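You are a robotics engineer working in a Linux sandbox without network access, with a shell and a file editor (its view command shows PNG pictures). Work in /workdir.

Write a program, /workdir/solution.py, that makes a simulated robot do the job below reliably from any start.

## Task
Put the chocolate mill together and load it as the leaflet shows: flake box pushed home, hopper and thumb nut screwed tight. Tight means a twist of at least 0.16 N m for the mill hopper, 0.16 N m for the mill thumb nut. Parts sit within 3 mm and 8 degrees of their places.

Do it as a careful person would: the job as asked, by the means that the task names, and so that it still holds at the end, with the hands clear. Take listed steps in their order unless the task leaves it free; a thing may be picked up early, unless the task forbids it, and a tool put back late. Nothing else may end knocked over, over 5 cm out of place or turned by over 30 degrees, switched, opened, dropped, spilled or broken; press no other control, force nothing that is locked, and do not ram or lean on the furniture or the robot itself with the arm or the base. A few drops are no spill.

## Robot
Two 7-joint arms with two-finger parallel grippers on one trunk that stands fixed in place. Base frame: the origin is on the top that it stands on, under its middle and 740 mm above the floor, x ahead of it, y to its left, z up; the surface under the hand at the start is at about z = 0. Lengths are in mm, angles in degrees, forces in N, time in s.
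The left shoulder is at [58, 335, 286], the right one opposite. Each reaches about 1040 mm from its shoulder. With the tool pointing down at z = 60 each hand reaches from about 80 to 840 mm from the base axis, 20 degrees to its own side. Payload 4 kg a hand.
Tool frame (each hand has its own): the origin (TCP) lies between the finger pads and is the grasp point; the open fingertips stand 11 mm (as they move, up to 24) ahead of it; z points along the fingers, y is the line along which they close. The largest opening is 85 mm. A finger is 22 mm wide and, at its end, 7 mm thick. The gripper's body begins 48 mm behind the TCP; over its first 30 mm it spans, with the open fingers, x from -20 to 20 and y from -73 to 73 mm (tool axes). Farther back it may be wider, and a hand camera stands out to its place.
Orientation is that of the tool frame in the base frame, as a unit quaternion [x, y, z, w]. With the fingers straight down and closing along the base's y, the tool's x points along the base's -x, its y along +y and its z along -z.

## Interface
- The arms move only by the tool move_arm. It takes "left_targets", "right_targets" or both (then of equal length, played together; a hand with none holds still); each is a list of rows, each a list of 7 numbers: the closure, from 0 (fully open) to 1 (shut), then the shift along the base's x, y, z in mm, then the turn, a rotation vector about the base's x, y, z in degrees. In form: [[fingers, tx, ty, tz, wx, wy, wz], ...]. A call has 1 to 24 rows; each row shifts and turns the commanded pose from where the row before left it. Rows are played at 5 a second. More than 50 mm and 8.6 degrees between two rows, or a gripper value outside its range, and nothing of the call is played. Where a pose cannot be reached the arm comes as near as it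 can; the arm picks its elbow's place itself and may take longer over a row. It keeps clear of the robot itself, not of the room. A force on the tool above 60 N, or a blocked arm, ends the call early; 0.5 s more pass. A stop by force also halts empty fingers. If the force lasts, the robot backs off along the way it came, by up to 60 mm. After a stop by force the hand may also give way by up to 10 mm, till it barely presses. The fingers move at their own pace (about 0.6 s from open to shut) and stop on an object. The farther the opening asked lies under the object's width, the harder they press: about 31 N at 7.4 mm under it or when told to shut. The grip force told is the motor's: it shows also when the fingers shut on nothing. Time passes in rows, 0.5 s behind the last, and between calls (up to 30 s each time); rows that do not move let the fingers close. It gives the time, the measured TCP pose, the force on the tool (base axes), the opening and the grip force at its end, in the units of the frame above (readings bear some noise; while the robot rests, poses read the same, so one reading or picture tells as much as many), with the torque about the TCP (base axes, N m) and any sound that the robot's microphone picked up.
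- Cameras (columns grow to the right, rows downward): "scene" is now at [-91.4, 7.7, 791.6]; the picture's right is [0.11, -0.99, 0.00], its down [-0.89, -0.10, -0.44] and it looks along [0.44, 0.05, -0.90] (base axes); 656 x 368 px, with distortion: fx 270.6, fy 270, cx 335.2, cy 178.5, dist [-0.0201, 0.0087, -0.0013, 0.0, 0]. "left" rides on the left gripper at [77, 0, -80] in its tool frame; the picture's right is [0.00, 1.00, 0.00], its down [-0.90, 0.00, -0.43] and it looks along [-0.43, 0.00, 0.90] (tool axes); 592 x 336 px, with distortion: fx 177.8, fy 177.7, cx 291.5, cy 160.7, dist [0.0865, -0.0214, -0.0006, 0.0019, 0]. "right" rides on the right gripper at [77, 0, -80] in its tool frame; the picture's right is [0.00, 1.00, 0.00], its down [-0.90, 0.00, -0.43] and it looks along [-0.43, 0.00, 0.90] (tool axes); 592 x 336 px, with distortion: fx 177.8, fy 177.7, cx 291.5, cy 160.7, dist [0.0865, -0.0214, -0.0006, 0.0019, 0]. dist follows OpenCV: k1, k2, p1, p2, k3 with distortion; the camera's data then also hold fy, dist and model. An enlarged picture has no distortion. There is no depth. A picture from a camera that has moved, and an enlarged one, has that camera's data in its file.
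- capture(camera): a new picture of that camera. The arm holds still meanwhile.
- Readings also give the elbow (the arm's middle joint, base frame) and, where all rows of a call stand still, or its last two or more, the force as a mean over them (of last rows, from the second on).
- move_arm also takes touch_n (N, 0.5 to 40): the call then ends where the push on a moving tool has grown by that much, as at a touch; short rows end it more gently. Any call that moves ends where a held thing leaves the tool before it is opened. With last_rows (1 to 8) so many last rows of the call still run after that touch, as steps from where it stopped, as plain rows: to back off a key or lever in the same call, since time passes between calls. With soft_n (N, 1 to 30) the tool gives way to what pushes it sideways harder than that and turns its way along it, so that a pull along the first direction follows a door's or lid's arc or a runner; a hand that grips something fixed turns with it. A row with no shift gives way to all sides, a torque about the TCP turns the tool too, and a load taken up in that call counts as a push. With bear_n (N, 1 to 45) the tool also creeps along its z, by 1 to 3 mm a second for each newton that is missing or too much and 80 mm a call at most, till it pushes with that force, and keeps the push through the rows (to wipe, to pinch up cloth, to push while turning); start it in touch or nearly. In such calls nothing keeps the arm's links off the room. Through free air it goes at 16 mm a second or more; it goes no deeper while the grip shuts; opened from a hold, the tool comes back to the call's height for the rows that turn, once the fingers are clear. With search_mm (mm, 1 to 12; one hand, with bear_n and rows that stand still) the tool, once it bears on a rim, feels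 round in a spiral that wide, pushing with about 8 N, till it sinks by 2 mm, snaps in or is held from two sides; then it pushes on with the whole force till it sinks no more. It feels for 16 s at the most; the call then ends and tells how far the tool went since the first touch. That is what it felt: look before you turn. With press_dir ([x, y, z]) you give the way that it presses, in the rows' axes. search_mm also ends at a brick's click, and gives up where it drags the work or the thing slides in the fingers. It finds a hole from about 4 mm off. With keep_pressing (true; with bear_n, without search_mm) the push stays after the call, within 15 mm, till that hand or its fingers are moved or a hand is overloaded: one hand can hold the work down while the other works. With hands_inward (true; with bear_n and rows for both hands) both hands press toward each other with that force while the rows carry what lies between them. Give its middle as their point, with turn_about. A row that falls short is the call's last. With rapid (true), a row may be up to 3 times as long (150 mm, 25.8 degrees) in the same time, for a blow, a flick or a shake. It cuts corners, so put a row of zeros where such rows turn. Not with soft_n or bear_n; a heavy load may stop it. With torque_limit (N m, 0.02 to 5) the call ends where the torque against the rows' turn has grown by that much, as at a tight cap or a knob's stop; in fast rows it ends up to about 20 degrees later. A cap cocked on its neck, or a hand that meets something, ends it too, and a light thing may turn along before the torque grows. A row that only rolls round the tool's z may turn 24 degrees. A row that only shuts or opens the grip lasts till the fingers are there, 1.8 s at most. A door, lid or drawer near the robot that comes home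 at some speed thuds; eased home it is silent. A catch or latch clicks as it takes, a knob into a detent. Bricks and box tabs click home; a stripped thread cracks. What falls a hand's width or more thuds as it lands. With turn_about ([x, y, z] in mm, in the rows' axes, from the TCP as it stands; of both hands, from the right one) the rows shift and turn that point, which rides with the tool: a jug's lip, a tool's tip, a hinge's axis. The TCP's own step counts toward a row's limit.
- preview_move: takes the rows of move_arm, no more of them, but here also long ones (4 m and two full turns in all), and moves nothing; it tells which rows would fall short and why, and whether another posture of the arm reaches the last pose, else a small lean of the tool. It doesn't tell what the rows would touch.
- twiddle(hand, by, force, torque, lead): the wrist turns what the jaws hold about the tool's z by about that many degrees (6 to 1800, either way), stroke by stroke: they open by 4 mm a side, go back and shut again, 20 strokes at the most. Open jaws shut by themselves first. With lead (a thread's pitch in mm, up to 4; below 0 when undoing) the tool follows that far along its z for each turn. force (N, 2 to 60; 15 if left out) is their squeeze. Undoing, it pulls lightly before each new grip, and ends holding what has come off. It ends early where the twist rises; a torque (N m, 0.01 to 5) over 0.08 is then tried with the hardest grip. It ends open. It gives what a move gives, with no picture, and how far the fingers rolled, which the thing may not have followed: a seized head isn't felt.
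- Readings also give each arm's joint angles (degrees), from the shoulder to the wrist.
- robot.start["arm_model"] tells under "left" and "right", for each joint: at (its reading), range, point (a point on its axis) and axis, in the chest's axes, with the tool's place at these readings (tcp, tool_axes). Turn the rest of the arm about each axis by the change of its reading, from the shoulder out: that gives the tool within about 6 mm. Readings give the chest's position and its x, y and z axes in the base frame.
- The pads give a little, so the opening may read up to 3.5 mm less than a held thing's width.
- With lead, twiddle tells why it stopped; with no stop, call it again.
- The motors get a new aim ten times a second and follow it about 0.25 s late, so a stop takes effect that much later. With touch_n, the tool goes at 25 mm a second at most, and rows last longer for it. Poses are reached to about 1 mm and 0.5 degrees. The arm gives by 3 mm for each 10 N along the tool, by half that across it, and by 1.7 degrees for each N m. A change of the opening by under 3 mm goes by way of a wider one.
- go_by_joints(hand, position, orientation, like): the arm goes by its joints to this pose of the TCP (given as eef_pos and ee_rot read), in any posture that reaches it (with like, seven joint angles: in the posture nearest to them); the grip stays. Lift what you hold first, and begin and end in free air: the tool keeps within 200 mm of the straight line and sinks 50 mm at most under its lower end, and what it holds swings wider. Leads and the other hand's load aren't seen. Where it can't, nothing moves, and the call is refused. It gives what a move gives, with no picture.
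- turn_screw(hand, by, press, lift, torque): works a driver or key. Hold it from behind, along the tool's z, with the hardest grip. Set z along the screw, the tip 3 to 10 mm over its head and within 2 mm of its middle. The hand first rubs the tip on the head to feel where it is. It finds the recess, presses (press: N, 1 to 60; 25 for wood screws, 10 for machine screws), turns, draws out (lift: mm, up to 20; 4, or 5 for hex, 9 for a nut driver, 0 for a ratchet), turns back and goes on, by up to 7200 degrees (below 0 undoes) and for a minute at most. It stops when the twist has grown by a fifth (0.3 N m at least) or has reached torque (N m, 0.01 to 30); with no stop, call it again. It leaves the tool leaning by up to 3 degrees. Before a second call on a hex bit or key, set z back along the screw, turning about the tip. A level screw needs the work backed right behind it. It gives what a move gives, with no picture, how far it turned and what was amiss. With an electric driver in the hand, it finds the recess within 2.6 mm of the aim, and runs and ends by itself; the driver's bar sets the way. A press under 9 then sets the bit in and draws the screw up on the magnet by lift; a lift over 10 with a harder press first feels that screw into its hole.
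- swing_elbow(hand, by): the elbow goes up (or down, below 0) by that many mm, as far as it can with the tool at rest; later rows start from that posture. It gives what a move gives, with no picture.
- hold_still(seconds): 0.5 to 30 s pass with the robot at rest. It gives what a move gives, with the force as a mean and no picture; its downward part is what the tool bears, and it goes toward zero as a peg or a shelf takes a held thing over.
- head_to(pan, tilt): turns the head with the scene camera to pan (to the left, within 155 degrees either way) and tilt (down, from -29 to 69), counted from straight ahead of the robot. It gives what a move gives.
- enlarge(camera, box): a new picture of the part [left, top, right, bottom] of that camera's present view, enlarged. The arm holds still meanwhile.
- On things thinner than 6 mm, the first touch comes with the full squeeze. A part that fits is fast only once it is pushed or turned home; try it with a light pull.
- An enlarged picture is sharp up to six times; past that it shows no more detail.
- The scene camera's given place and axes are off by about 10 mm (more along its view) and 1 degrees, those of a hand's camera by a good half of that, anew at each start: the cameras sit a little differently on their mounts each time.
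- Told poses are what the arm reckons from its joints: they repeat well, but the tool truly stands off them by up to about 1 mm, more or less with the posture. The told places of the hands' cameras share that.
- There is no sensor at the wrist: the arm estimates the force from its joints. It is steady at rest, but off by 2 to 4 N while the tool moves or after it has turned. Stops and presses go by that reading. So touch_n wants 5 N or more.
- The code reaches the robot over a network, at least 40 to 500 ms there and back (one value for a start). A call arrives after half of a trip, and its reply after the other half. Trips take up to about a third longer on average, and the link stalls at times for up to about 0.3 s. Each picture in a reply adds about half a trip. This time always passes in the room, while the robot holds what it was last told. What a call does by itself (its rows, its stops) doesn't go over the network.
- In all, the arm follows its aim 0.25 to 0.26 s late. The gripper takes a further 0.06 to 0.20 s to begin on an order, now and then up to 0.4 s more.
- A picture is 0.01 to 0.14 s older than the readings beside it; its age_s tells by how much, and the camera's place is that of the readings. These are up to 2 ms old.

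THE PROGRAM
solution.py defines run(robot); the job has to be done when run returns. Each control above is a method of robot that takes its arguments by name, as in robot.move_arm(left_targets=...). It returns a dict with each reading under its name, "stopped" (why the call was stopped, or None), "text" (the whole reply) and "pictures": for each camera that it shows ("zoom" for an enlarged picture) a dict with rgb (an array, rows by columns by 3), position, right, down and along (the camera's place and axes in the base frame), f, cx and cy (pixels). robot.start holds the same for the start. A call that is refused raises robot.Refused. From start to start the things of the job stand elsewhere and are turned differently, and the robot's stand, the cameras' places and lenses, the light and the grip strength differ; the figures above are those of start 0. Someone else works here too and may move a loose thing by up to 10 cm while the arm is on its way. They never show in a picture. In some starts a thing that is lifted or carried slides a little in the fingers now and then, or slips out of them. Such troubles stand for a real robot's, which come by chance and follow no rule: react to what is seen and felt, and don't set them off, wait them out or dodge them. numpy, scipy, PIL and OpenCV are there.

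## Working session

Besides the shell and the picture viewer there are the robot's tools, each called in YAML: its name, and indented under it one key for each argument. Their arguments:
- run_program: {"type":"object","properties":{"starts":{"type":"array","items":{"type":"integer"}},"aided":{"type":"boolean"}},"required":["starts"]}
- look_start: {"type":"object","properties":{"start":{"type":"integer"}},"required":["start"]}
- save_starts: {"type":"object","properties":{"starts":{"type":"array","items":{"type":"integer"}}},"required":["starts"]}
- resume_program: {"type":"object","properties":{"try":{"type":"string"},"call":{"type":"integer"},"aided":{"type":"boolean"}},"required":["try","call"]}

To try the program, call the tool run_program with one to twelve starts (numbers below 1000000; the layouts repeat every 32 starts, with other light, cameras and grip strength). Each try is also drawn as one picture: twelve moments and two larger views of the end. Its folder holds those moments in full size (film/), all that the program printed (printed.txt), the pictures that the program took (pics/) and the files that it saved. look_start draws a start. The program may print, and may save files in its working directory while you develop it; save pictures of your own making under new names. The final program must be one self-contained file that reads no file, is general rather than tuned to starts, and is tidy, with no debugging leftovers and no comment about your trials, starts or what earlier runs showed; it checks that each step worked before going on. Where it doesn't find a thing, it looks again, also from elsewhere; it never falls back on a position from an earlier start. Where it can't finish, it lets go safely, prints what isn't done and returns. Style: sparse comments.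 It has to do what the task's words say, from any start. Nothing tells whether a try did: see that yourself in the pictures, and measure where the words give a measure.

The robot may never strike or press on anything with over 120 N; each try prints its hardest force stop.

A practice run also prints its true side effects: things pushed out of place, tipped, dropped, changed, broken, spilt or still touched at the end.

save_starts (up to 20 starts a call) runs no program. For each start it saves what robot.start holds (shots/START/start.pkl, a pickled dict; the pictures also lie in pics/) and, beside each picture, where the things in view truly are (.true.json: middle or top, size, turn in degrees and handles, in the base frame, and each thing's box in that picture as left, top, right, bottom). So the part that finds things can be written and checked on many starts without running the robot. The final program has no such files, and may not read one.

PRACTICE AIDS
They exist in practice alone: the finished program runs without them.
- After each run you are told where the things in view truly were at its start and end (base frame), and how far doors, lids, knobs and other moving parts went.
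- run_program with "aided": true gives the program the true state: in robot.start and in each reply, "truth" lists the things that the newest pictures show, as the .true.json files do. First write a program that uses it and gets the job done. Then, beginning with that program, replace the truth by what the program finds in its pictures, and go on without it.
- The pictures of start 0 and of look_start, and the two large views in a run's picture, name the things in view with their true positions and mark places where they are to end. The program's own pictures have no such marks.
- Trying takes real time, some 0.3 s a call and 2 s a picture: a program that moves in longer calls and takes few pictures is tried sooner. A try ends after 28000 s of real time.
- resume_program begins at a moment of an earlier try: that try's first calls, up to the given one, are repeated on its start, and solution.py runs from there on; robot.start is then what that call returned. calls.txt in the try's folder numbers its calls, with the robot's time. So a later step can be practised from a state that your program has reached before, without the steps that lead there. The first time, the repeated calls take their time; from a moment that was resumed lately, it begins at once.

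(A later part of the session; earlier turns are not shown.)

```bash
cd /workdir && python3 tools/build.py tools/dev.py && cat src/a_geom.py src/b_shapes.py src/c_parts.py
```

```text
"""Puts the chocolate mill together in the leaflet's order.

Parts are found by matching their edges in the pictures. Lengths are in mm and
angles in degrees; a pose is a 4 x 4 matrix.
"""
import contextlib
import copy
import functools
import itertools

import cv2
import numpy as np
from scipy import ndimage
from scipy.optimize import least_squares
from scipy.spatial.distance import cdist
from scipy.spatial.transform import Rotation

X, Y, Z = np.eye(3)


# ---------------------------------------------------------------- geometry

def pose(position=(0, 0, 0), rotation=None):
    result = np.eye(4)
    result[:3, 3] = position
    if rotation is not None:
        result[:3, :3] = rotation
    return result


def shift(x, y, z):
    return pose((x, y, z))


def turn(vector):
    return pose(rotation=cv2.Rodrigues(np.radians(np.asarray(vector, float)))[0])


def turn_vector(frame):
    return Rotation.from_matrix(frame[:3, :3]).as_rotvec(degrees=True)


def inverse(frame):
    return pose(-frame[:3, :3].T @ frame[:3, 3], frame[:3, :3].T)


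def apply(frame, points):
    return np.asarray(points, float) @ frame[:3, :3].T + frame[:3, 3]


def nudged(frame, step, vector=(0, 0, 0)):
    """The frame shifted, and turned about its own origin, in the parent's axes."""
    return pose(frame[:3, 3] + step, turn(vector)[:3, :3] @ frame[:3, :3])


def difference(start, end):
    """The shift and the turn that lead from one pose to another."""
    return np.r_[end[:3, 3] - start[:3, 3], turn_vector(end @ inverse(start))]


def close(first, second, distance, angle):
    change = difference(first, second)
    return length(change[:3]) < distance and length(change[3:]) < angle


def length(vector):
    return np.linalg.norm(vector, axis=-1)


def unit(vector):
    return vector / np.maximum(length(vector), 1e-9)[..., None]


def heading(vector):
    return float(np.degrees(np.arctan2(vector[1], vector[0])))


def angle_between(a, b):
    return float(np.degrees(np.arccos(np.clip(unit(a) @ unit(b), -1, 1))))


def wrapped(angle, period=360):
    return (angle + period / 2) % period - period / 2


# ---------------------------------------------------------------- shapes

class Cone:
    """A cut cone about the z of its frame; rims tells which ends show an edge."""

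    def __init__(self, r0, r1, z0, z1, rims=(1, 1), frame=None, hole=False, paint=None, count=40):
        self.r, self.z, self.rims, self.hole, self.paint = (r0, r1), (z0, z1), rims, hole, paint
        self.frame = np.eye(4) if frame is None else frame
        self.back = inverse(self.frame)
        angles = np.arange(count) * 2 * np.pi / count
        self.ring = np.stack([np.cos(angles), np.sin(angles), 0 * angles], 1)
        self.slope = (r1 - r0) / (z1 - z0)
        self.steps = max(1, round((z1 - z0) / 3))

    def depth(self, points):
        x, y, z = np.moveaxis(apply(self.back, points), -1, 0)
        side = np.hypot(x, y) - self.r[0] - self.slope * (z - self.z[0])
        ends = np.maximum(self.z[0] - z, z - self.z[1])
        return np.maximum(side, ends - 0.6 * self.hole)

    def line(self, outward):
        low, high = (outward * r + Z * z for r, z in zip(self.r, self.z))
        return segment(low, high, self.steps)

    def edges(self, eye):
        found = [(self.ring * r + Z * z, np.cross(Z, self.ring))
                 for r, z, shown in zip(self.r, self.z, self.rims) if shown]
        x, y, z = apply(self.back, eye)
        graze = (self.r[0] + self.slope * (z - self.z[0])) / max(np.hypot(x, y), 1e-6)
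        if abs(graze) < 1 and not self.hole:
            for angle in np.arctan2(y, x) + np.array([-1, 1]) * np.arccos(graze):
                found.append(self.line(X * np.cos(angle) + Y * np.sin(angle)))
        return [(apply(self.frame, p), d @ self.frame[:3, :3].T) for p, d in found]

    def skin(self):
        ring = self.ring[::2]
        found = [self.line(outward)[0] for outward in ring]
        found += [ring * r * k + Z * z for r, z in zip(self.r, self.z) for k in (0.6, 0.75, 0.92, 1)]
        return apply(self.frame, np.concatenate(found))


class Prism:
    """A convex outline, given anticlockwise, drawn out along z."""

    def __init__(self, outline, z0, z1, rims=(1, 1), hole=False, paint=None, spacing=3.0, posts=True):
        self.corners = np.c_[np.array(outline, float), np.zeros(len(outline))]
        self.z, self.rims, self.hole, self.paint, self.posts = (z0, z1), rims, hole, paint, posts
        self.sides = np.roll(self.corners, -1, 0) - self.corners
        self.normals = unit(np.cross(self.sides, Z))
        self.offsets = (self.normals * self.corners).sum(1)
        self.steps = [max(1, round(size / spacing)) for size in (*length(self.sides), z1 - z0)]

    def depth(self, points):
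        side = (points @ self.normals.T - self.offsets).max(-1)
        ends = np.maximum(self.z[0] - points[..., 2], points[..., 2] - self.z[1])
        return np.maximum(side, ends - 0.6 * self.hole)

    def edges(self, eye):
        found = [segment(corner + Z * z, corner + side + Z * z, steps)
                 for z, shown in zip(self.z, self.rims) if shown
                 for corner, side, steps in zip(self.corners, self.sides, self.steps)]
        facing = self.normals @ eye > self.offsets
        for corner, outline in zip(self.corners, facing != np.roll(facing, 1)):
            if outline and self.posts and not self.hole:
                found.append(segment(corner + Z * self.z[0], corner + Z * self.z[1], self.steps[-1]))
        return found

    def skin(self):
        ring = np.concatenate([self.corners] + [segment(c, c + s, (n + 1) // 2)[0]
                                                for c, s, n in zip(self.corners, self.sides, self.steps)])
        middle = self.corners.mean(0)
        found = [ring + Z * z for z in np.linspace(*self.z, self.steps[-1] // 2 + 2)]
        found += [middle + (ring - middle) * k + Z * z for z in self.z for k in (0.3, 0.6, 0.8, 0.92)]
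        return np.concatenate(found)


def segment(start, end, steps):
    share = (np.arange(steps)[:, None] + 0.7) / (steps + 0.4)
    return start + share * (end - start), np.tile(unit(end - start), (steps, 1))


def block(x0, x1, y0, y1, z0, z1, **options):
    return Prism([(x0, y0), (x1, y0), (x1, y1), (x0, y1)], z0, z1, **options)


class Shape:
    """Solids and holes; a hole is cut from all that is listed before it. Edges are soft over so many mm."""

    def __init__(self, *pieces, soft=0.25):
        self.pieces, self.soft = pieces, soft
        skins = [piece.skin() for piece in pieces]
        paints = np.concatenate([[piece.paint or ""] * len(skin) for piece, skin in zip(pieces, skins)])
        skin = np.concatenate(skins)
        outside = np.abs(self.depth(skin)) < 0.2
        self.skin, self.paints = skin[outside], paints[outside]
        self.low, self.high = self.skin.min(0), self.skin.max(0)
        self.middle = (self.low + self.high) / 2
        self.radius = float(length(self.skin - self.middle).max())

    def depth(self, points):
        """About the distance from the surface; below zero inside."""
        result = np.full(points.shape[:-1], 1e3)
        for piece in self.pieces:
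            own = piece.depth(points)
            result = np.maximum(result, -own) if piece.hole else np.minimum(result, own)
        return result

    def shows(self, points, eye):
        reach = np.r_[0.7, 1.5, 2.5, np.linspace(4, 1.6 * self.radius, 16)]
        rays = points[:, None] + unit(eye - points)[:, None] * reach[:, None]
        return self.depth(rays).min(1) > -0.15

    def hides(self, points, eye):
        """Whether it stands between the eye and these points of something else."""
        toward = unit(eye - points)
        nearest = ((self.middle - points) * toward).sum(-1, keepdims=True)
        reach = np.maximum(nearest + np.linspace(-1, 1, 28) * self.radius, 3)
        return self.depth(points[..., None, :] + toward[..., None, :] * reach[..., None]).min(-1) < 0.7

    def edges(self, eye, stride=1):
        """Points and directions of the edges that show from the eye."""
        found = [edge for piece in self.pieces for edge in piece.edges(eye)]
        points, directions = (np.concatenate(column)[::stride] for column in zip(*found))
        keep = (np.abs(self.depth(points)) < 0.25) & self.shows(points, eye)
        return points[keep], directions[keep]


# ---------------------------------------------------------------- the things

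UPRIGHT, DOWN = np.eye(4), turn(X * 180)
MOUNT = shift(77, 0, -80) @ turn(Y * -25.47) @ turn(Z * 90)
PALM = 48

# Heights and depths in the base's own frame: z is the spindle, the drawer opens to -y.
DECK, HOUSING_FRONT, HOUSING_TOP, HOPPER_RIM, SPINDLE_TIP = 16, -47, 70, 112, 153
BOX_HALF, BOX_KNOB_END, BOX_KNOB_HEIGHT, CRANK_THROW = 39, -61, 19.3, 61.3


def fingertip(width):
    """How far the fingertips stand ahead of the TCP at that opening."""
    return float(np.sqrt(57.15 ** 2 - (width / 2 - 4.9) ** 2)) - 32.5


def slid(held, width, aside, outward, tilt):
    """A part's pose in the tool's frame after it has slid and turned between the pads."""
    pinch = fingertip(width) - 6
    return shift(aside, 0, pinch + outward) @ turn(Y * tilt) @ shift(0, 0, -pinch) @ held


@functools.cache
def hand_model(width):
    """The hand's shape at an opening of whole mm, and points all over it."""
    half, tip, knuckles = width / 2, fingertip(width), 65 + width / 10
    pieces = [block(-20, 20, -45, 45, -78, -PALM, spacing=5), block(-14, 14, -knuckles, knuckles, -95, -55, spacing=5),
              block(-38, 38, -40, 40, -142, -78, spacing=8), block(57, 108, -22, 22, -120, -69, spacing=5),
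              block(-78, 44, -46, 46, -190, -140, spacing=8)]
    for reach, inner, outer, back, front in ((11, 0, 7.5, 38, 0), (8, 0, 15, 45, 16), (19.5, 0, 16, 60, 37),
                                             (14, 8, 33, 62, 43)):
        pieces += [block(-reach, reach, *sorted((side * (half + inner), side * (half + outer))),
                         tip - back, tip - front, spacing=3.5) for side in (-1, 1)]
    for side in (-1, 1):
        pieces.append(block(-19.5, 19.5, *sorted((side * (6 + 0.45 * half), side * (48 + 0.6 * half))),
                            -55, tip - 60, spacing=5))
    shape = Shape(*pieces)
    cells = np.round(shape.skin / np.where(shape.skin[:, 2:] > -20, 3, 8))
    return shape, shape.skin[np.unique(cells, axis=0, return_index=True)[1]]


class Grip:
    """A way to hold a part: the tool's pose in the part's frame, and the opening."""

    def __init__(self, width, point, spin, pitch, reach, roll=0, drawback=0):
        self.width, self.drawback = width, drawback + abs(pitch) / 15 - reach / 10
        self.frame = (pose(point) @ turn(Z * spin) @ DOWN @ turn(X * roll) @ turn(Y * pitch)
                      @ shift(0, 0, reach - fingertip(width)))

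    def suits(self, shape):
        """Whether the hand comes in and shuts without meeting the rest of the part."""
        states = ((self.width + 2.5, 0), (self.width + 13, 0), (self.width + 13, 12), (self.width + 13, 25))
        return all(shape.depth(apply(self.frame, hand_model(round(width))[1] - Z * back)).min() > 0.5
                   for width, back in states)


def top_grips(width, point, lowest, spins, pitches=(0,)):
    """Grips from above that leave the part bare below the given height."""
    return [Grip(width, point, spin, pitch,
                 (point[2] - lowest - 11 * abs(np.sin(np.radians(pitch)))) / np.cos(np.radians(pitch)))
            for pitch in pitches for spin in spins]


def side_grips(width, point, spins, reaches):
    """Grips from all round, to stand a part up or bring it within reach."""
    return [Grip(width, point, spin, pitch, reach)
            for pitch in range(-150, 151, 15) for spin in spins for reach in reaches]


class Thing:
    """A thing on the table; frame is its pose, once it has been found.

    It looks the same again after a turn by period (0: round), may also lie on its rests, and is let go
    slack mm before its seat because the hand can't follow it further.
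    """

    def __init__(self, name, shape, paint, period=360, seat=None, rests=(), grips=(), spare_grips=(),
                 slack=0, thread=0, lead=0):
        self.name, self.shape, self.paint, self.period = name, shape, paint, period
        self.seat, self.rests, self.grips, self.spare_grips = seat, rests, grips, spare_grips
        self.slack, self.thread, self.lead = slack, thread, lead
        self.frame, self.last_seen, self.fitted = None, None, False

    @property
    def middle(self):
        return apply(self.frame, self.shape.middle)

    @property
    def is_loose(self):
        return self.seat is not None and not self.fitted

    @property
    def foot(self):
        return apply(self.frame, self.shape.skin)[:, 2].min()

    def sway(self, held, width):
        """Points in the tool's frame that it may get to by sliding and turning between the fingers."""
        return np.concatenate([apply(slid(held, width, 0, 12, tilt), self.shape.skin[::23])
                               for tilt in range(-90, 91, 30)])

    def sag(self, tool, held, width):
        """How much lower it may come to hang."""
        return apply(tool @ held, self.shape.skin[::23])[:, 2].min() - apply(tool, self.sway(held, width))[:, 2].min()

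    def lose(self):
        self.frame, self.last_seen = None, self.middle


def make_base():
    return Thing("base", Shape(
        block(-47, 47, -47, 47, 61.5, 69, rims=(0, 1), posts=False, spacing=4, paint="brown"),
        Cone(28.7, 28.7, 61.5, 69, hole=True),
        block(-47, 47, -47, 47, 54, 61.5, rims=(1, 0), posts=False, spacing=4, paint="brown"),
        Cone(21.9, 21.9, 54, 61.5, rims=(0, 1), hole=True),
        block(-44, -30, -44, 44, 14.5, 54, rims=(1, 0), spacing=5),
        block(30, 44, -44, 44, 14.5, 54, rims=(1, 0), spacing=5),
        block(-31, 31, 36, 44, 14.5, 54, rims=(1, 0), posts=False, spacing=5),
        block(-65, 65, -105, 60, 0, 14.5, spacing=5, paint="green"),
        block(-22, 22, -4, 4, 56, 60.5, rims=(0, 1), posts=False),
        Cone(4, 4, 60.5, 150, rims=(0, 0)),
        Cone(3, 3, 150, SPINDLE_TIP, rims=(0, 1), count=16)), "green")


def make_parts():
    """The parts in the leaflet's order, each with its seat on the base."""
    round_spins = range(0, 360, 15)
    lying, flipped = turn(X * 90), turn(X * 180)
    pull, knob = shift(0, -BOX_HALF, BOX_KNOB_HEIGHT) @ lying, shift(CRANK_THROW, 0, 0)
    box = Thing("flake box", Shape(
        block(-28.2, 28.2, -38.4, 38.4, 0, 35, paint="beech"),
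        block(-24.1, 24.1, -35.3, 35.3, 4, 35, rims=(0, 1), hole=True),
        Cone(4.8, 4.8, 0, 10.8, (0, 0), pull),
        Cone(8.7, 8.7, 10.8, 18.6, (1, 0), pull, paint="brass", count=20),
        Cone(8.7, 6, 18.6, 21.9, (0, 1), pull, paint="brass", count=20), soft=0.8),
        "brass", 360, shift(0, -3.5, DECK), (turn(Y * 90), turn(Y * -90), turn(X * -90), flipped),
        top_grips(57, (0, -24, 25), 14, [-90], (0, -10, -20, 10)) + top_grips(57, (0, -24, 25), 12, [90], (30, 40))
        + [Grip(17.4, (0, -54, BOX_KNOB_HEIGHT), spin, pitch, 7, roll, 6)
           for spin in (-90, 90) for pitch in (0, 12, -12) for roll in range(-60, 61, 15)],
        [grip for y in (-20, 0, 20) for grip in side_grips(57, (0, y, 20), (-90, 90), [7])]
        + [Grip(17.4, (0, -54, BOX_KNOB_HEIGHT), spin, pitch, 7, roll, 6)
           for spin in (-90, 90) for pitch in range(-60, 61, 20) for roll in range(-180, 180, 15)], 45)
    disc = Thing("grating disc", Shape(
        Cone(26.8, 26.8, 0, 2, rims=(0, 1), paint="steel", count=56),
        Cone(8.9, 8.9, 2, 17.4, paint="steel", count=24),
        Cone(4.55, 4.55, 0, 17.4, hole=True, count=16)),
        "steel", 0, shift(0, 0, 62), (turn(X * 138), flipped),
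        top_grips(17.8, (0, 0, 14), 8, round_spins),
        side_grips(17.8, (0, 0, 12), round_spins, [4]) + side_grips(54, (0, 0, 1), round_spins, [6]), 14)
    hopper = Thing("hopper", Shape(
        Cone(29.45, 29.45, 10.3, 47.5, paint="brass"),
        Cone(27.5, 27.5, 0.4, 10.3, rims=(1, 0), paint="brass"),
        Cone(23.95, 23.95, 0.4, 47.5, hole=True), soft=0.4),
        "brass", 0, shift(0, 0, 64.5), (lying, flipped),
        top_grips(59, (0, 0, 41), 33, round_spins),
        side_grips(59, (0, 0, 32), round_spins, (12, 5)), thread=5.5, lead=2.5)
    wheel = Thing("chocolate wheel", Shape(
        Cone(22.6, 22.6, 1.4, 25.35, paint="cream"),
        Cone(21.2, 22.6, 0, 1.4, rims=(0, 0)),
        Cone(10.4, 10.4, 0, 1.4, rims=(0, 0), hole=True),
        Cone(10.4, 10.4, 1.4, 25.35, hole=True, count=28)),
        "cream", 0, shift(0, 0, 64), (lying,),
        top_grips(45.2, (0, 0, 23), 17, round_spins),
        side_grips(45.2, (0, 0, 17), round_spins, (9, 4)), 33)
    plate = Thing("press plate", Shape(
        Cone(22.75, 22.75, 0.2, 4.35, paint="black"),
        Cone(12, 12, 4.35, 39.5, rims=(0, 1), paint="black", count=24),
        block(-7.15, 7.15, -7.15, 7.15, 39.5, 50.75, spacing=2, paint="black"),
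        Cone(4.45, 4.45, 0, 50.75, hole=True, count=16)),
        "black", 90, shift(0, 0, 90.4), (turn(X * 107),),
        top_grips(14.4, (0, 0, 46), 40.5, range(0, 360, 90)),
        side_grips(24, (0, 0, 27), round_spins, (10, 5)))
    crank = Thing("crank", Shape(
        Prism([(-12.9, -12.9), (12.6, -12.9), (65, -7.5), (68, -3), (68, 3), (65, 7.5), (12.6, 12.9), (-12.9, 12.9)],
              0.2, 11.8, paint="steel"),
        block(-7.8, 7.8, -7.8, 7.8, 0.2, 11.8, hole=True, spacing=2),
        Cone(4.8, 4.8, 11.8, 20.5, (0, 0), knob),
        Cone(9.6, 11, 20.5, 35.3, (1, 0), knob, paint="brown", count=24),
        Cone(11, 7, 35.3, 43, (0, 1), knob, paint="brown", count=20)),
        "brown", 360, shift(0, 0, 131), (turn(X * 86), turn(X * -86), turn(Y * 155)),
        top_grips(26, (3, 0, 7), 2.5, (0, 180)),
        side_grips(22, (CRANK_THROW, 0, 30), round_spins, (8, 5))
        + side_grips(26, (3, 0, 6), (0, 180), [4]))
    nut = Thing("thumb nut", Shape(
        Cone(15, 15, 4.2, 15.15, paint="brass"),
        Cone(10, 10, 0, 4.2, rims=(0, 0)),
        Cone(4.35, 4.35, 0, 15.15, rims=(0, 1), hole=True, count=20)),
        "brass", 0, shift(0, 0, 143.3), (lying, flipped),
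        top_grips(30, (0, 0, 11), 5, round_spins),
        side_grips(30, (0, 0, 9.7), round_spins, (3, 0, -1.5)), thread=8, lead=1.25)
    return box, disc, hopper, wheel, plate, crank, nut


TABLE_WIDTH, TABLE_DEPTH, COUNTER_HEIGHT, COUNTER_FREE = 1200, 830, 180, 140
BOARD = Shape(block(-100, 100, -100, 100, 0, 8, spacing=8))
LEAFLET = Shape(block(-210, 210, 0, 297, -40, 0, rims=(0, 1), posts=False, spacing=12))
LEAFLET_LEAN = turn(Z * -90) @ turn(X * 63)
TRUNK = Shape(Cone(52, 52, 0, 60), block(-60, 72, -28, 28, 0, 140, spacing=30),
              block(-160, 30, -35, 35, 0, 850, spacing=90))
```

```bash
cd /workdir && cat src/d_view.py src/e_find.py
```

```text
# ---------------------------------------------------------------- pictures

# The range of each paint's tones, counted from those of the table's wood.
PAINTS = {
    "wood": ((-1.2, -0.05, -0.07), (0.5, 0.05, 0.09)),
    "grey": ((-1.0, -0.26, -0.32), (0.7, -0.15, -0.19)),
    "steel": ((-0.6, -0.28, -0.34), (0.8, -0.11, -0.15)),
    "black": ((-1.8, -0.28, -0.36), (-0.5, -0.10, -0.16)),
    "green": ((-1.2, -0.52, -0.28), (-0.1, -0.27, -0.12)),
    "brown": ((-1.1, 0.08, -0.17), (-0.25, 0.32, 0.0)),
    "brass": ((-1.2, 0.04, 0.24), (0.3, 0.36, 0.75)),
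    "beech": ((-1.0, 0.04, 0.03), (0.3, 0.18, 0.18)),
    "cream": ((-0.3, -0.20, -0.14), (0.7, -0.06, 0.03)),
}
PAINT_SLACK = np.float32([0.12, 0.025, 0.03])


class View:
    """A picture as tones (brightness and two colour ratios, all logarithmic), with its camera."""

    def __init__(self, picture, frame=None, wood=(0, 0, 0), hidden=None):
        self.rgb = np.asarray(picture["rgb"])
        self.f, self.centre = float(picture["f"]), np.array([picture["cx"], picture["cy"]], float)
        self.bend = np.array(picture.get("dist", (0, 0))[:2], float)
        self.frame = camera_frame(picture) if frame is None else frame
        self.wood, self.hidden = np.float32(wood), hidden
        self.size = np.array(self.rgb.shape[1::-1])
        red, green, blue = cv2.split(np.log(cv2.GaussianBlur(self.rgb.astype(np.float32), (0, 0), 0.7) + 14))
        self.tones = cv2.merge([(red + green + blue) / 3, 2 * (red - green), 1.5 * (green - blue)]) - self.wood

    def grain(self):
        """The contrast that plain surfaces show."""
        smooth = cv2.blur(self.tones, (1, 4))
        return float(np.percentile(length(smooth[::2, 2::2] - smooth[::2, :-2:2]), 40))

    def around(self, point, radius, scale):
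        """The part of the picture round a point, at so many pixels for one mm at most."""
        middle, half = self.project(point), 1.2 * radius * self.scale(point)
        low = np.clip(middle - half, 0, self.size - 16).astype(int)
        high = np.clip(middle + half, low + 16, self.size).astype(int)
        zoom = min(1.0, max(scale / self.scale(point), 12 / (high - low).min()))
        rgb = cv2.resize(self.rgb[low[1]:high[1], low[0]:high[0]], None, fx=zoom, fy=zoom,
                         interpolation=cv2.INTER_AREA)
        cx, cy = (self.centre - low + 0.5) * zoom - 0.5
        return View(dict(rgb=rgb, f=self.f * zoom, cx=cx, cy=cy, dist=self.bend), self.frame, self.wood, self.hidden)

    def past(self, things):
        """The same picture, leaving out what these things hide."""
        posed = [(thing.shape, inverse(thing.frame)) for thing in things]
        view = copy.copy(self)
        view.hidden = lambda points, eye: np.any(
            [self.hidden(points, eye)] + [shape.hides(apply(back, points), apply(back, eye)) for shape, back in posed], 0)
        return view

    def ray(self, pixel):
        bent = (np.asarray(pixel, float) - self.centre) / self.f
        flat = bent
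        for _ in range(4):
            flat = bent / (1 + self.bend[0] * (flat @ flat) + self.bend[1] * (flat @ flat) ** 2)
        return self.frame[:3, :3] @ np.r_[flat, 1]

    def point_at(self, pixel, height):
        ray = self.ray(pixel)
        return self.frame[:3, 3] + ray * (height - self.frame[2, 3]) / min(ray[2], -0.05)

    def project(self, points):
        local = apply(inverse(self.frame), points)
        flat = local[..., :2] / np.maximum(local[..., 2:], 1)
        if self.bend.any():
            square = np.minimum((flat ** 2).sum(-1, keepdims=True), 3.5)
            flat = flat * (1 + self.bend[0] * square + self.bend[1] * square ** 2)
        return flat * self.f + self.centre

    def covers(self, points, margin=3):
        pixels = self.project(points)
        inside = ((pixels > margin) & (pixels < self.size - 1 - margin)).all(-1)
        return inside if self.hidden is None else inside & ~self.hidden(points, self.frame[:3, 3])

    def scale(self, point):
        """Pixels for one mm at that point."""
        return self.f / max((point - self.frame[:3, 3]) @ self.frame[:3, 2], 20)

    def sample(self, pixels, image=None):
        image = self.tones if image is None else image
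        flat = pixels.reshape(len(pixels), -1, 2).astype(np.float32)
        values = cv2.remap(image, flat, None, cv2.INTER_LINEAR, borderMode=cv2.BORDER_REPLICATE)
        return values.reshape(pixels.shape[:-1] + image.shape[2:])


def likeness(tones, paint):
    low, high = np.float32(PAINTS[paint])
    beyond = np.maximum(np.maximum(low - tones, tones - high), 0) / PAINT_SLACK
    return np.exp(-0.5 * (beyond ** 2).sum(-1))


def wood_tone(picture, spots):
    """The tone of the wood among those spots of the table."""
    view = View(picture)
    tones = view.sample(view.project(spots[view.covers(spots)]))
    return np.median(tones[tones[:, 2] > np.percentile(tones[:, 2], [5, 85]).mean()], 0)


def camera_frame(picture):
    axes = np.stack([picture[name] for name in ("right", "down", "along")], 1)
    return pose(picture["position"], Rotation.from_matrix(axes).as_matrix())


class Trace:
    """How strong the picture's edges are across each edge of a posed shape."""

    def __init__(self, shape, frame, view, reach):
        points, directions = shape.edges(apply(inverse(frame), view.frame[:3, 3]))
        points, directions = apply(frame, points), directions @ frame[:3, :3].T
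        along = view.project(points + 0.1 * directions) - view.project(points)
        self.scale = view.scale(apply(frame, shape.middle))
        keep = view.covers(points) & (length(along) > 0.025 * self.scale)
        self.share = float(keep.mean())
        self.points, along = points[keep], unit(along[keep])
        if len(self.points) < 8:
            self.points = self.points[:0]
            return
        self.pixels = view.project(self.points)
        self.across = along[:, ::-1] * (1, -1)
        self.pull = np.stack([((view.project(self.points + 0.1 * axis) - self.pixels) * self.across).sum(1)
                              for axis in (X, Y, Z)], 1) * 10 / self.scale
        stride = max(0.5, reach * self.scale / 14)
        count = int(max(reach * self.scale, 2.5) / stride) + 1
        gap = max(1, round(max(1.0, shape.soft * self.scale) / stride))
        offsets = np.arange(-count - gap, count + gap + 1) * stride
        spread = np.linspace(-1, 1, 5) * max(1.5, 1.1 * self.scale)
        grid = (self.pixels[:, None, None] + self.across[:, None, None] * offsets[:, None, None]
                + along[:, None, None] * spread[:, None])
        tones = view.sample(grid).mean(2)
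        self.contrast = length(tones[:, 2 * gap:] - tones[:, :-2 * gap])
        self.offsets = offsets[gap:-gap] / self.scale
        floor = max(0.02, 2.2 * view.grain)
        self.weight = (self.contrast ** 2 / (self.contrast ** 2 + floor ** 2)) ** 2 * np.sqrt(
            self.contrast / np.maximum(self.contrast.max(1, keepdims=True), 1e-6))
        peak = ndimage.maximum_filter1d(self.contrast, 2 * gap + 1, axis=1)
        self.weight *= (self.contrast / np.maximum(peak, 1e-6)) ** 4

    def match(self, moved, blur):
        """Where the nearest strong edge lies for each point, and how sure that is."""
        blur = max(blur, 0.7 / self.scale)
        weight = self.weight * np.exp(-0.5 * ((self.offsets - moved[:, None]) / blur) ** 2)
        return weight @ self.offsets / (weight.sum(1) + 1e-9), weight.max(1)


def fit(shape, frame, view, blurs, give, home=None):
    """Moves a posed shape onto the picture's edges.

    give tells how far it may stray from home: mm along, then degrees about, the base frame's axes.
    """
    home = frame if home is None else home
    stiff = np.diag(1 / np.array(give, float) ** 2)
    for blur in blurs:
        trace = Trace(shape, frame, view, 3 * blur)
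        if not len(trace.points):
            break
        slopes = np.c_[trace.pull, np.radians(np.cross(trace.points - frame[:3, 3], trace.pull))]
        strayed, step = difference(home, frame), np.zeros(6)
        for _ in range(6):
            aim, sure = trace.match(slopes @ step, blur)
            weighted = slopes.T * sure / (8 * blur ** 2)
            step = np.linalg.solve(weighted @ slopes + stiff, weighted @ aim - stiff @ strayed)
        frame = nudged(frame, step[:3], step[3:])
    return frame


def reconcile(shape, sightings, mount):
    """The pose on the table and the camera's mount that agree best with all sightings, and the mm left over.

    A sighting is the tool's pose, the view, and the shape's pose in that view.
    """
    rays = []
    for tool, view, frame in sightings:
        points = Trace(shape, frame, view, 1).points
        rays.append((tool, apply(inverse(frame), points), apply(inverse(view.frame), points)))

    def unpack(values):
        return shift(*values[:2], 0) @ turn(Z * values[2]), nudged(mount, values[3:6], values[6:])

    def misses(values):
        placed, mounted = unpack(values)
        return np.concatenate([np.cross(apply(inverse(tool @ mounted) @ placed, points), unit(seen))
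                               for tool, points, seen in rays]).ravel()

    result = least_squares(misses, np.r_[frame[:2, 3], heading(frame[:3, 0]), np.zeros(6)])
    return *unpack(result.x), float(np.sqrt(3 * np.mean(result.fun ** 2)))


# ---------------------------------------------------------------- finding things

def edge_maps(view):
    """For eight directions, how clearly an edge runs across it at each pixel."""
    dx, dy = (cv2.Sobel(view.tones, cv2.CV_32F, *order, scale=0.25) for order in ((1, 0), (0, 1)))
    xx, xy, yy = (dx * dx).sum(-1), (dx * dy).sum(-1), (dy * dy).sum(-1)
    floor = max(0.04 ** 2, 6 * float(np.percentile(xx + yy, 30)))
    maps = []
    for angle in np.arange(8) * np.pi / 8:
        cos, sin = float(np.cos(angle)), float(np.sin(angle))
        power = cos * cos * xx + 2 * cos * sin * xy + sin * sin * yy
        clear = cv2.GaussianBlur(power / (power + floor) * (power / (xx + yy + 1e-9)) ** 3, (0, 0), 0.8)
        maps.append(clear - 0.5 * cv2.GaussianBlur(clear, (0, 0), 4))
    return maps


def turnings(thing):
    """The ways it may stand: upright, or leaning on an edge."""
    spins = [turn(Z * spin) for spin in np.arange(0, thing.period or 1, 7.5 if thing.period == 360 else 22.5)]
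    if thing.seat is None:
        return spins
    leans = ([turn(axis * 11) for axis in (X, -X, Y, -Y)] if thing.period == 360 else
             [turn(apply(turn(Z * way), X * lean)) for lean in (14, 29) for way in range(0, 360, 40)])
    return [spin @ lean for spin in spins for lean in [np.eye(4), *leans]]


def levelled(frame):
    """The frame with its z set upright."""
    return nudged(frame, 0, unit(np.cross(frame[:3, 2], Z)) * angle_between(frame[:3, 2], Z))


def grounded(frame):
    """The frame set flat on the table."""
    return shift(*frame[:2, 3], 0) @ turn(Z * heading(frame[:3, 0]))


def settle(shape, frame, view):
    """Slides a pose along the line of sight till it rests on the table or a board, and fits it there."""
    flat = angle_between(frame[:3, 2], Z) < 3.2
    for blur in (0.8, 0.5, 0.35):
        frame = levelled(frame) if flat else frame
        foot, sight = apply(frame, shape.skin)[:, 2].min(), apply(frame, shape.middle) - view.frame[:3, 3]
        if foot < BOARD.high[2] + 5:
            frame = nudged(frame, sight / sight[2] * (BOARD.high[2] * (foot > BOARD.middle[2]) - foot))
        frame = fit(shape, frame, view, [blur], (5, 5, 0.03, *[0.01 if flat else 3] * 2, 5))
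    return frame


def painted(shape, frame, eye):
    """Some of the points that show from the eye, for each paint."""
    found = {}
    for paint in sorted(set(shape.paints) - {""}):
        points = shape.skin[shape.paints == paint]
        points = points[::len(points) // 45 | 1]
        points = points[shape.shows(points, apply(inverse(frame), eye))]
        if len(points) > 3:
            found[paint] = apply(frame, points + 0.12 * (points.mean(0) - points))
    return found


def paint_match(shape, frame, view):
    shares = []
    for paint, points in painted(shape, frame, view.frame[:3, 3]).items():
        points = points[view.covers(points)]
        if len(points) > 3:
            shares.append(likeness(view.sample(view.project(points)), paint).mean())
    return float(np.mean(shares)) if shares else 0.0


class Sighting:
    """How well a picture bears out a posed shape: from 0 to 1 by its edges, and in all as quality."""

    def __init__(self, shape, frame, view):
        self.frame, self.edges, self.quality, self.merit = frame, 0.0, 0.0, -np.inf
        trace = Trace(shape, frame, view, 4)
        if len(trace.points):
            apart = (trace.pixels[:, None] - trace.pixels) / trace.scale
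            same_line = ((length(apart) < 5) & (np.abs((apart * trace.across).sum(-1)) < 1.2)
                         & (np.abs(trace.across @ trace.across.T) > 0.7))
            extent = 1 / same_line.sum(1)
            self.edges = float(np.average(trace.match(np.zeros(len(extent)), 0.6)[1], weights=extent))
            self.quality = self.edges * min(1, 0.2 + 1.6 * paint_match(shape, frame, view)) * min(1, trace.share / 0.6)
            # Of two poses that fit equally well, the one that explains more edges has more merit.
            self.merit = (self.quality - 0.4) * extent.sum()


def best_of(sightings):
    return max(sightings, key=lambda sighting: sighting.merit)


def search(thing, view, near, reach, turns, ground=4.0, keep=6):
    """The best sighting of the thing within reach of a point."""
    shape, eye = thing.shape, view.frame[:3, 3]
    small = view.around(near, reach + shape.radius, 34 / shape.radius)
    paints = sorted(set(shape.paints) - {""})
    span = int(reach * small.scale(near)) + 1
    maps = np.pad(np.array(edge_maps(small) + [likeness(small.tones, paint) for paint in paints], np.float32),
                  ((0, 0), (2 * span, 2 * span), (2 * span, 2 * span)))
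    windows = np.lib.stride_tricks.sliding_window_view(maps, (2 * span + 1,) * 2, axis=(1, 2))

    def tally(layers, pixels):
        column, row = np.clip(np.round(pixels).astype(int) + span, 0, small.size + 2 * span - 1).T
        return windows[layers, row, column].mean(0)

    guesses = []
    for turning in turns:
        centred = turning @ pose(-shape.middle)
        height = ground - apply(centred, shape.skin[::3])[:, 2].min()
        frame = pose(small.point_at(small.project(near), height)) @ centred
        points, directions = shape.edges(apply(inverse(frame), eye), 2)
        pixels = small.project(apply(frame, points))
        along = small.project(apply(frame, points + directions)) - pixels
        score = tally(np.round(np.arctan2(along[:, 0], -along[:, 1]) * 8 / np.pi).astype(int) % 8, pixels)
        for paint, spots in painted(shape, frame, eye).items():
            score = score + 0.25 / len(paints) * tally(8 + paints.index(paint), small.project(spots))
        row, column = np.unravel_index(score.argmax(), score.shape)
        middle = small.point_at(small.project(near) + (column - span, row - span), height)
        guesses.append((score.max(), pose(middle) @ centred))
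    guesses.sort(key=lambda guess: -guess[0])
    coarse = shape.radius / 22
    give = (30, 30, 8, *((8, 8, 10) if thing.seat is not None else (1, 1, 10)))
    fits = [fit(shape, frame, view, (coarse, coarse, 0.6 * coarse, 0.8, 0.5), give) for _, frame in guesses[:keep]]
    return best_of(Sighting(shape, frame, view) for frame in fits)


def hints(thing, view):
    """Pixels where the thing's paint gathers; steel also has to be dotted with holes."""
    scale = view.scale(view.point_at(view.size / 2, 0))
    size = min(12.0, thing.shape.radius / 3) if thing.period != 360 or thing.seat is None else 6.0
    clue = likeness(cv2.GaussianBlur(view.tones, (0, 0), 1.0), thing.paint)
    if thing.paint == "steel":
        kernel = cv2.getStructuringElement(cv2.MORPH_ELLIPSE, (2 * int(2 * scale + 1) + 1,) * 2)
        clue = clue * np.clip(cv2.morphologyEx(view.tones[..., 0], cv2.MORPH_BLACKHAT, kernel) * 12 - 0.3, 0.1, 4)
    clue = cv2.GaussianBlur(clue, (0, 0), max(1.0, size * scale))
    clue = clue + np.linspace(0, 1e-3, clue.size).reshape(clue.shape)  # breaks ties
    rows, columns = np.nonzero((clue == ndimage.maximum_filter(clue, int(40 * scale) | 1)) & (clue > 0.12))
    order = np.argsort(-clue[rows, columns])
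    return list(zip(columns[order], rows[order]))


class Plan:
    """The table from above: where wood shows, and where something grey."""

    CELL = 5.0

    def __init__(self, view):
        self.view = view
        xs, ys = np.arange(-150, 1100, self.CELL), np.arange(-1000, 1000, self.CELL)
        self.points = np.stack(np.meshgrid(xs, ys, [0.0], indexing="ij"), -1)[:, :, 0]
        seen = view.covers(self.points.reshape(-1, 3)).reshape(len(xs), len(ys))
        tones = view.sample(view.project(self.points))
        self.wood, self.grey = (np.float32(likeness(tones, paint) * seen) for paint in ("wood", "grey"))

    def walls(self):
        """The table's right, left and far edges, as outward normals and offsets."""
        wood = ndimage.binary_opening(cv2.blur(self.wood, (3, 3)) > 0.6, iterations=2)
        spots, offsets = self.points[wood & (self.points[..., 0] > 0)], np.arange(200, 1100, self.CELL)
        unlikely = (np.maximum(np.abs(offsets + offsets[:, None] - TABLE_WIDTH) - 30, 0) / 8) ** 2

        def ending(points, normal):
            counts = np.histogram(points @ normal, np.arange(180, 1160, self.CELL))[0]
            sums = np.convolve(counts, np.ones(4), "valid")
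            return (sums[:-9] - sums[5:-4] - 2 * sums[9:])[:len(offsets)]

        found = []
        for skew in np.arange(-60, 60, 0.5):
            ahead, left, _ = turn(Z * skew)[:3, :3].T
            sides = ending(spots, -left)[:, None] + ending(spots, left) - unlikely
            to_right, to_left = offsets[list(np.unravel_index(sides.argmax(), sides.shape))]
            far = ending(spots[(spots @ left < to_left) & (spots @ left > -to_right)], ahead)
            found.append((sides.max() + far.max(), [(-left, to_right), (left, to_left), (ahead, offsets[far.argmax()])]))
        return max(found, key=lambda entry: entry[0])[1]

    def find(self, patches, spins, allowed):
        """Where grey (weight above zero) and wooden patches fit best: the score and the pose."""
        half = int(np.abs([patch[:4] for patch in patches]).max() * 1.42 / self.CELL)
        steps = np.arange(-half, half + 1) * self.CELL
        grid = np.stack(np.meshgrid(steps, steps, [0.0], indexing="ij"), -1)[:, :, 0]
        best = (-1.0, None)
        for spin in spins:
            x, y, _ = np.moveaxis(apply(turn(Z * -spin), grid), -1, 0)
            masks = [(x > x0) & (x <= x1) & (y > y0) & (y <= y1) for x0, x1, y0, y1, _ in patches]
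            kernel = sum(mask * patch[4] / mask.sum() for mask, patch in zip(masks, patches))
            score = cv2.filter2D(self.grey - self.wood, -1, np.float32(kernel), borderType=cv2.BORDER_CONSTANT)
            cell = np.unravel_index(np.where(allowed, score, -1).argmax(), score.shape)
            if score[cell] > best[0]:
                best = (score[cell], pose(self.points[cell]) @ turn(Z * spin))
        return best

    def leaflet(self, skew, inside):
        patches = [(0, 70, -205, 205, 0.4), (-30, 0, -210, 210, -0.3),
                   (0, 50, 230, 270, -0.15), (0, 50, -270, -230, -0.15)]
        foot = self.find(patches, skew + np.arange(-20, 21, 2), inside > 100)[1]
        return fit(LEAFLET, foot @ LEAFLET_LEAN, self.view, (12, 8, 5, 3), (20, 20, 0.5, 0.2, 0.2, 3))

    def boards(self, allowed):
        patches = [(-100, 100, -100, 100, 0.6), (100, 120, -100, 100, -0.1), (-120, -100, -100, 100, -0.1),
                   (-100, 100, 100, 120, -0.1), (-100, 100, -120, -100, -0.1)]
        found = []
        while len(found) < 4:
            score, board = self.find(patches, range(0, 90, 3), allowed)
            if score < 0.33:
                break
            found.append(fit(BOARD, board, self.view, (6, 4, 2.5, 2), (10, 10, 0.5, 0.2, 0.2, 3)))
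            allowed = allowed & (length(self.points - board[:3, 3]) > 195)
        return found
```

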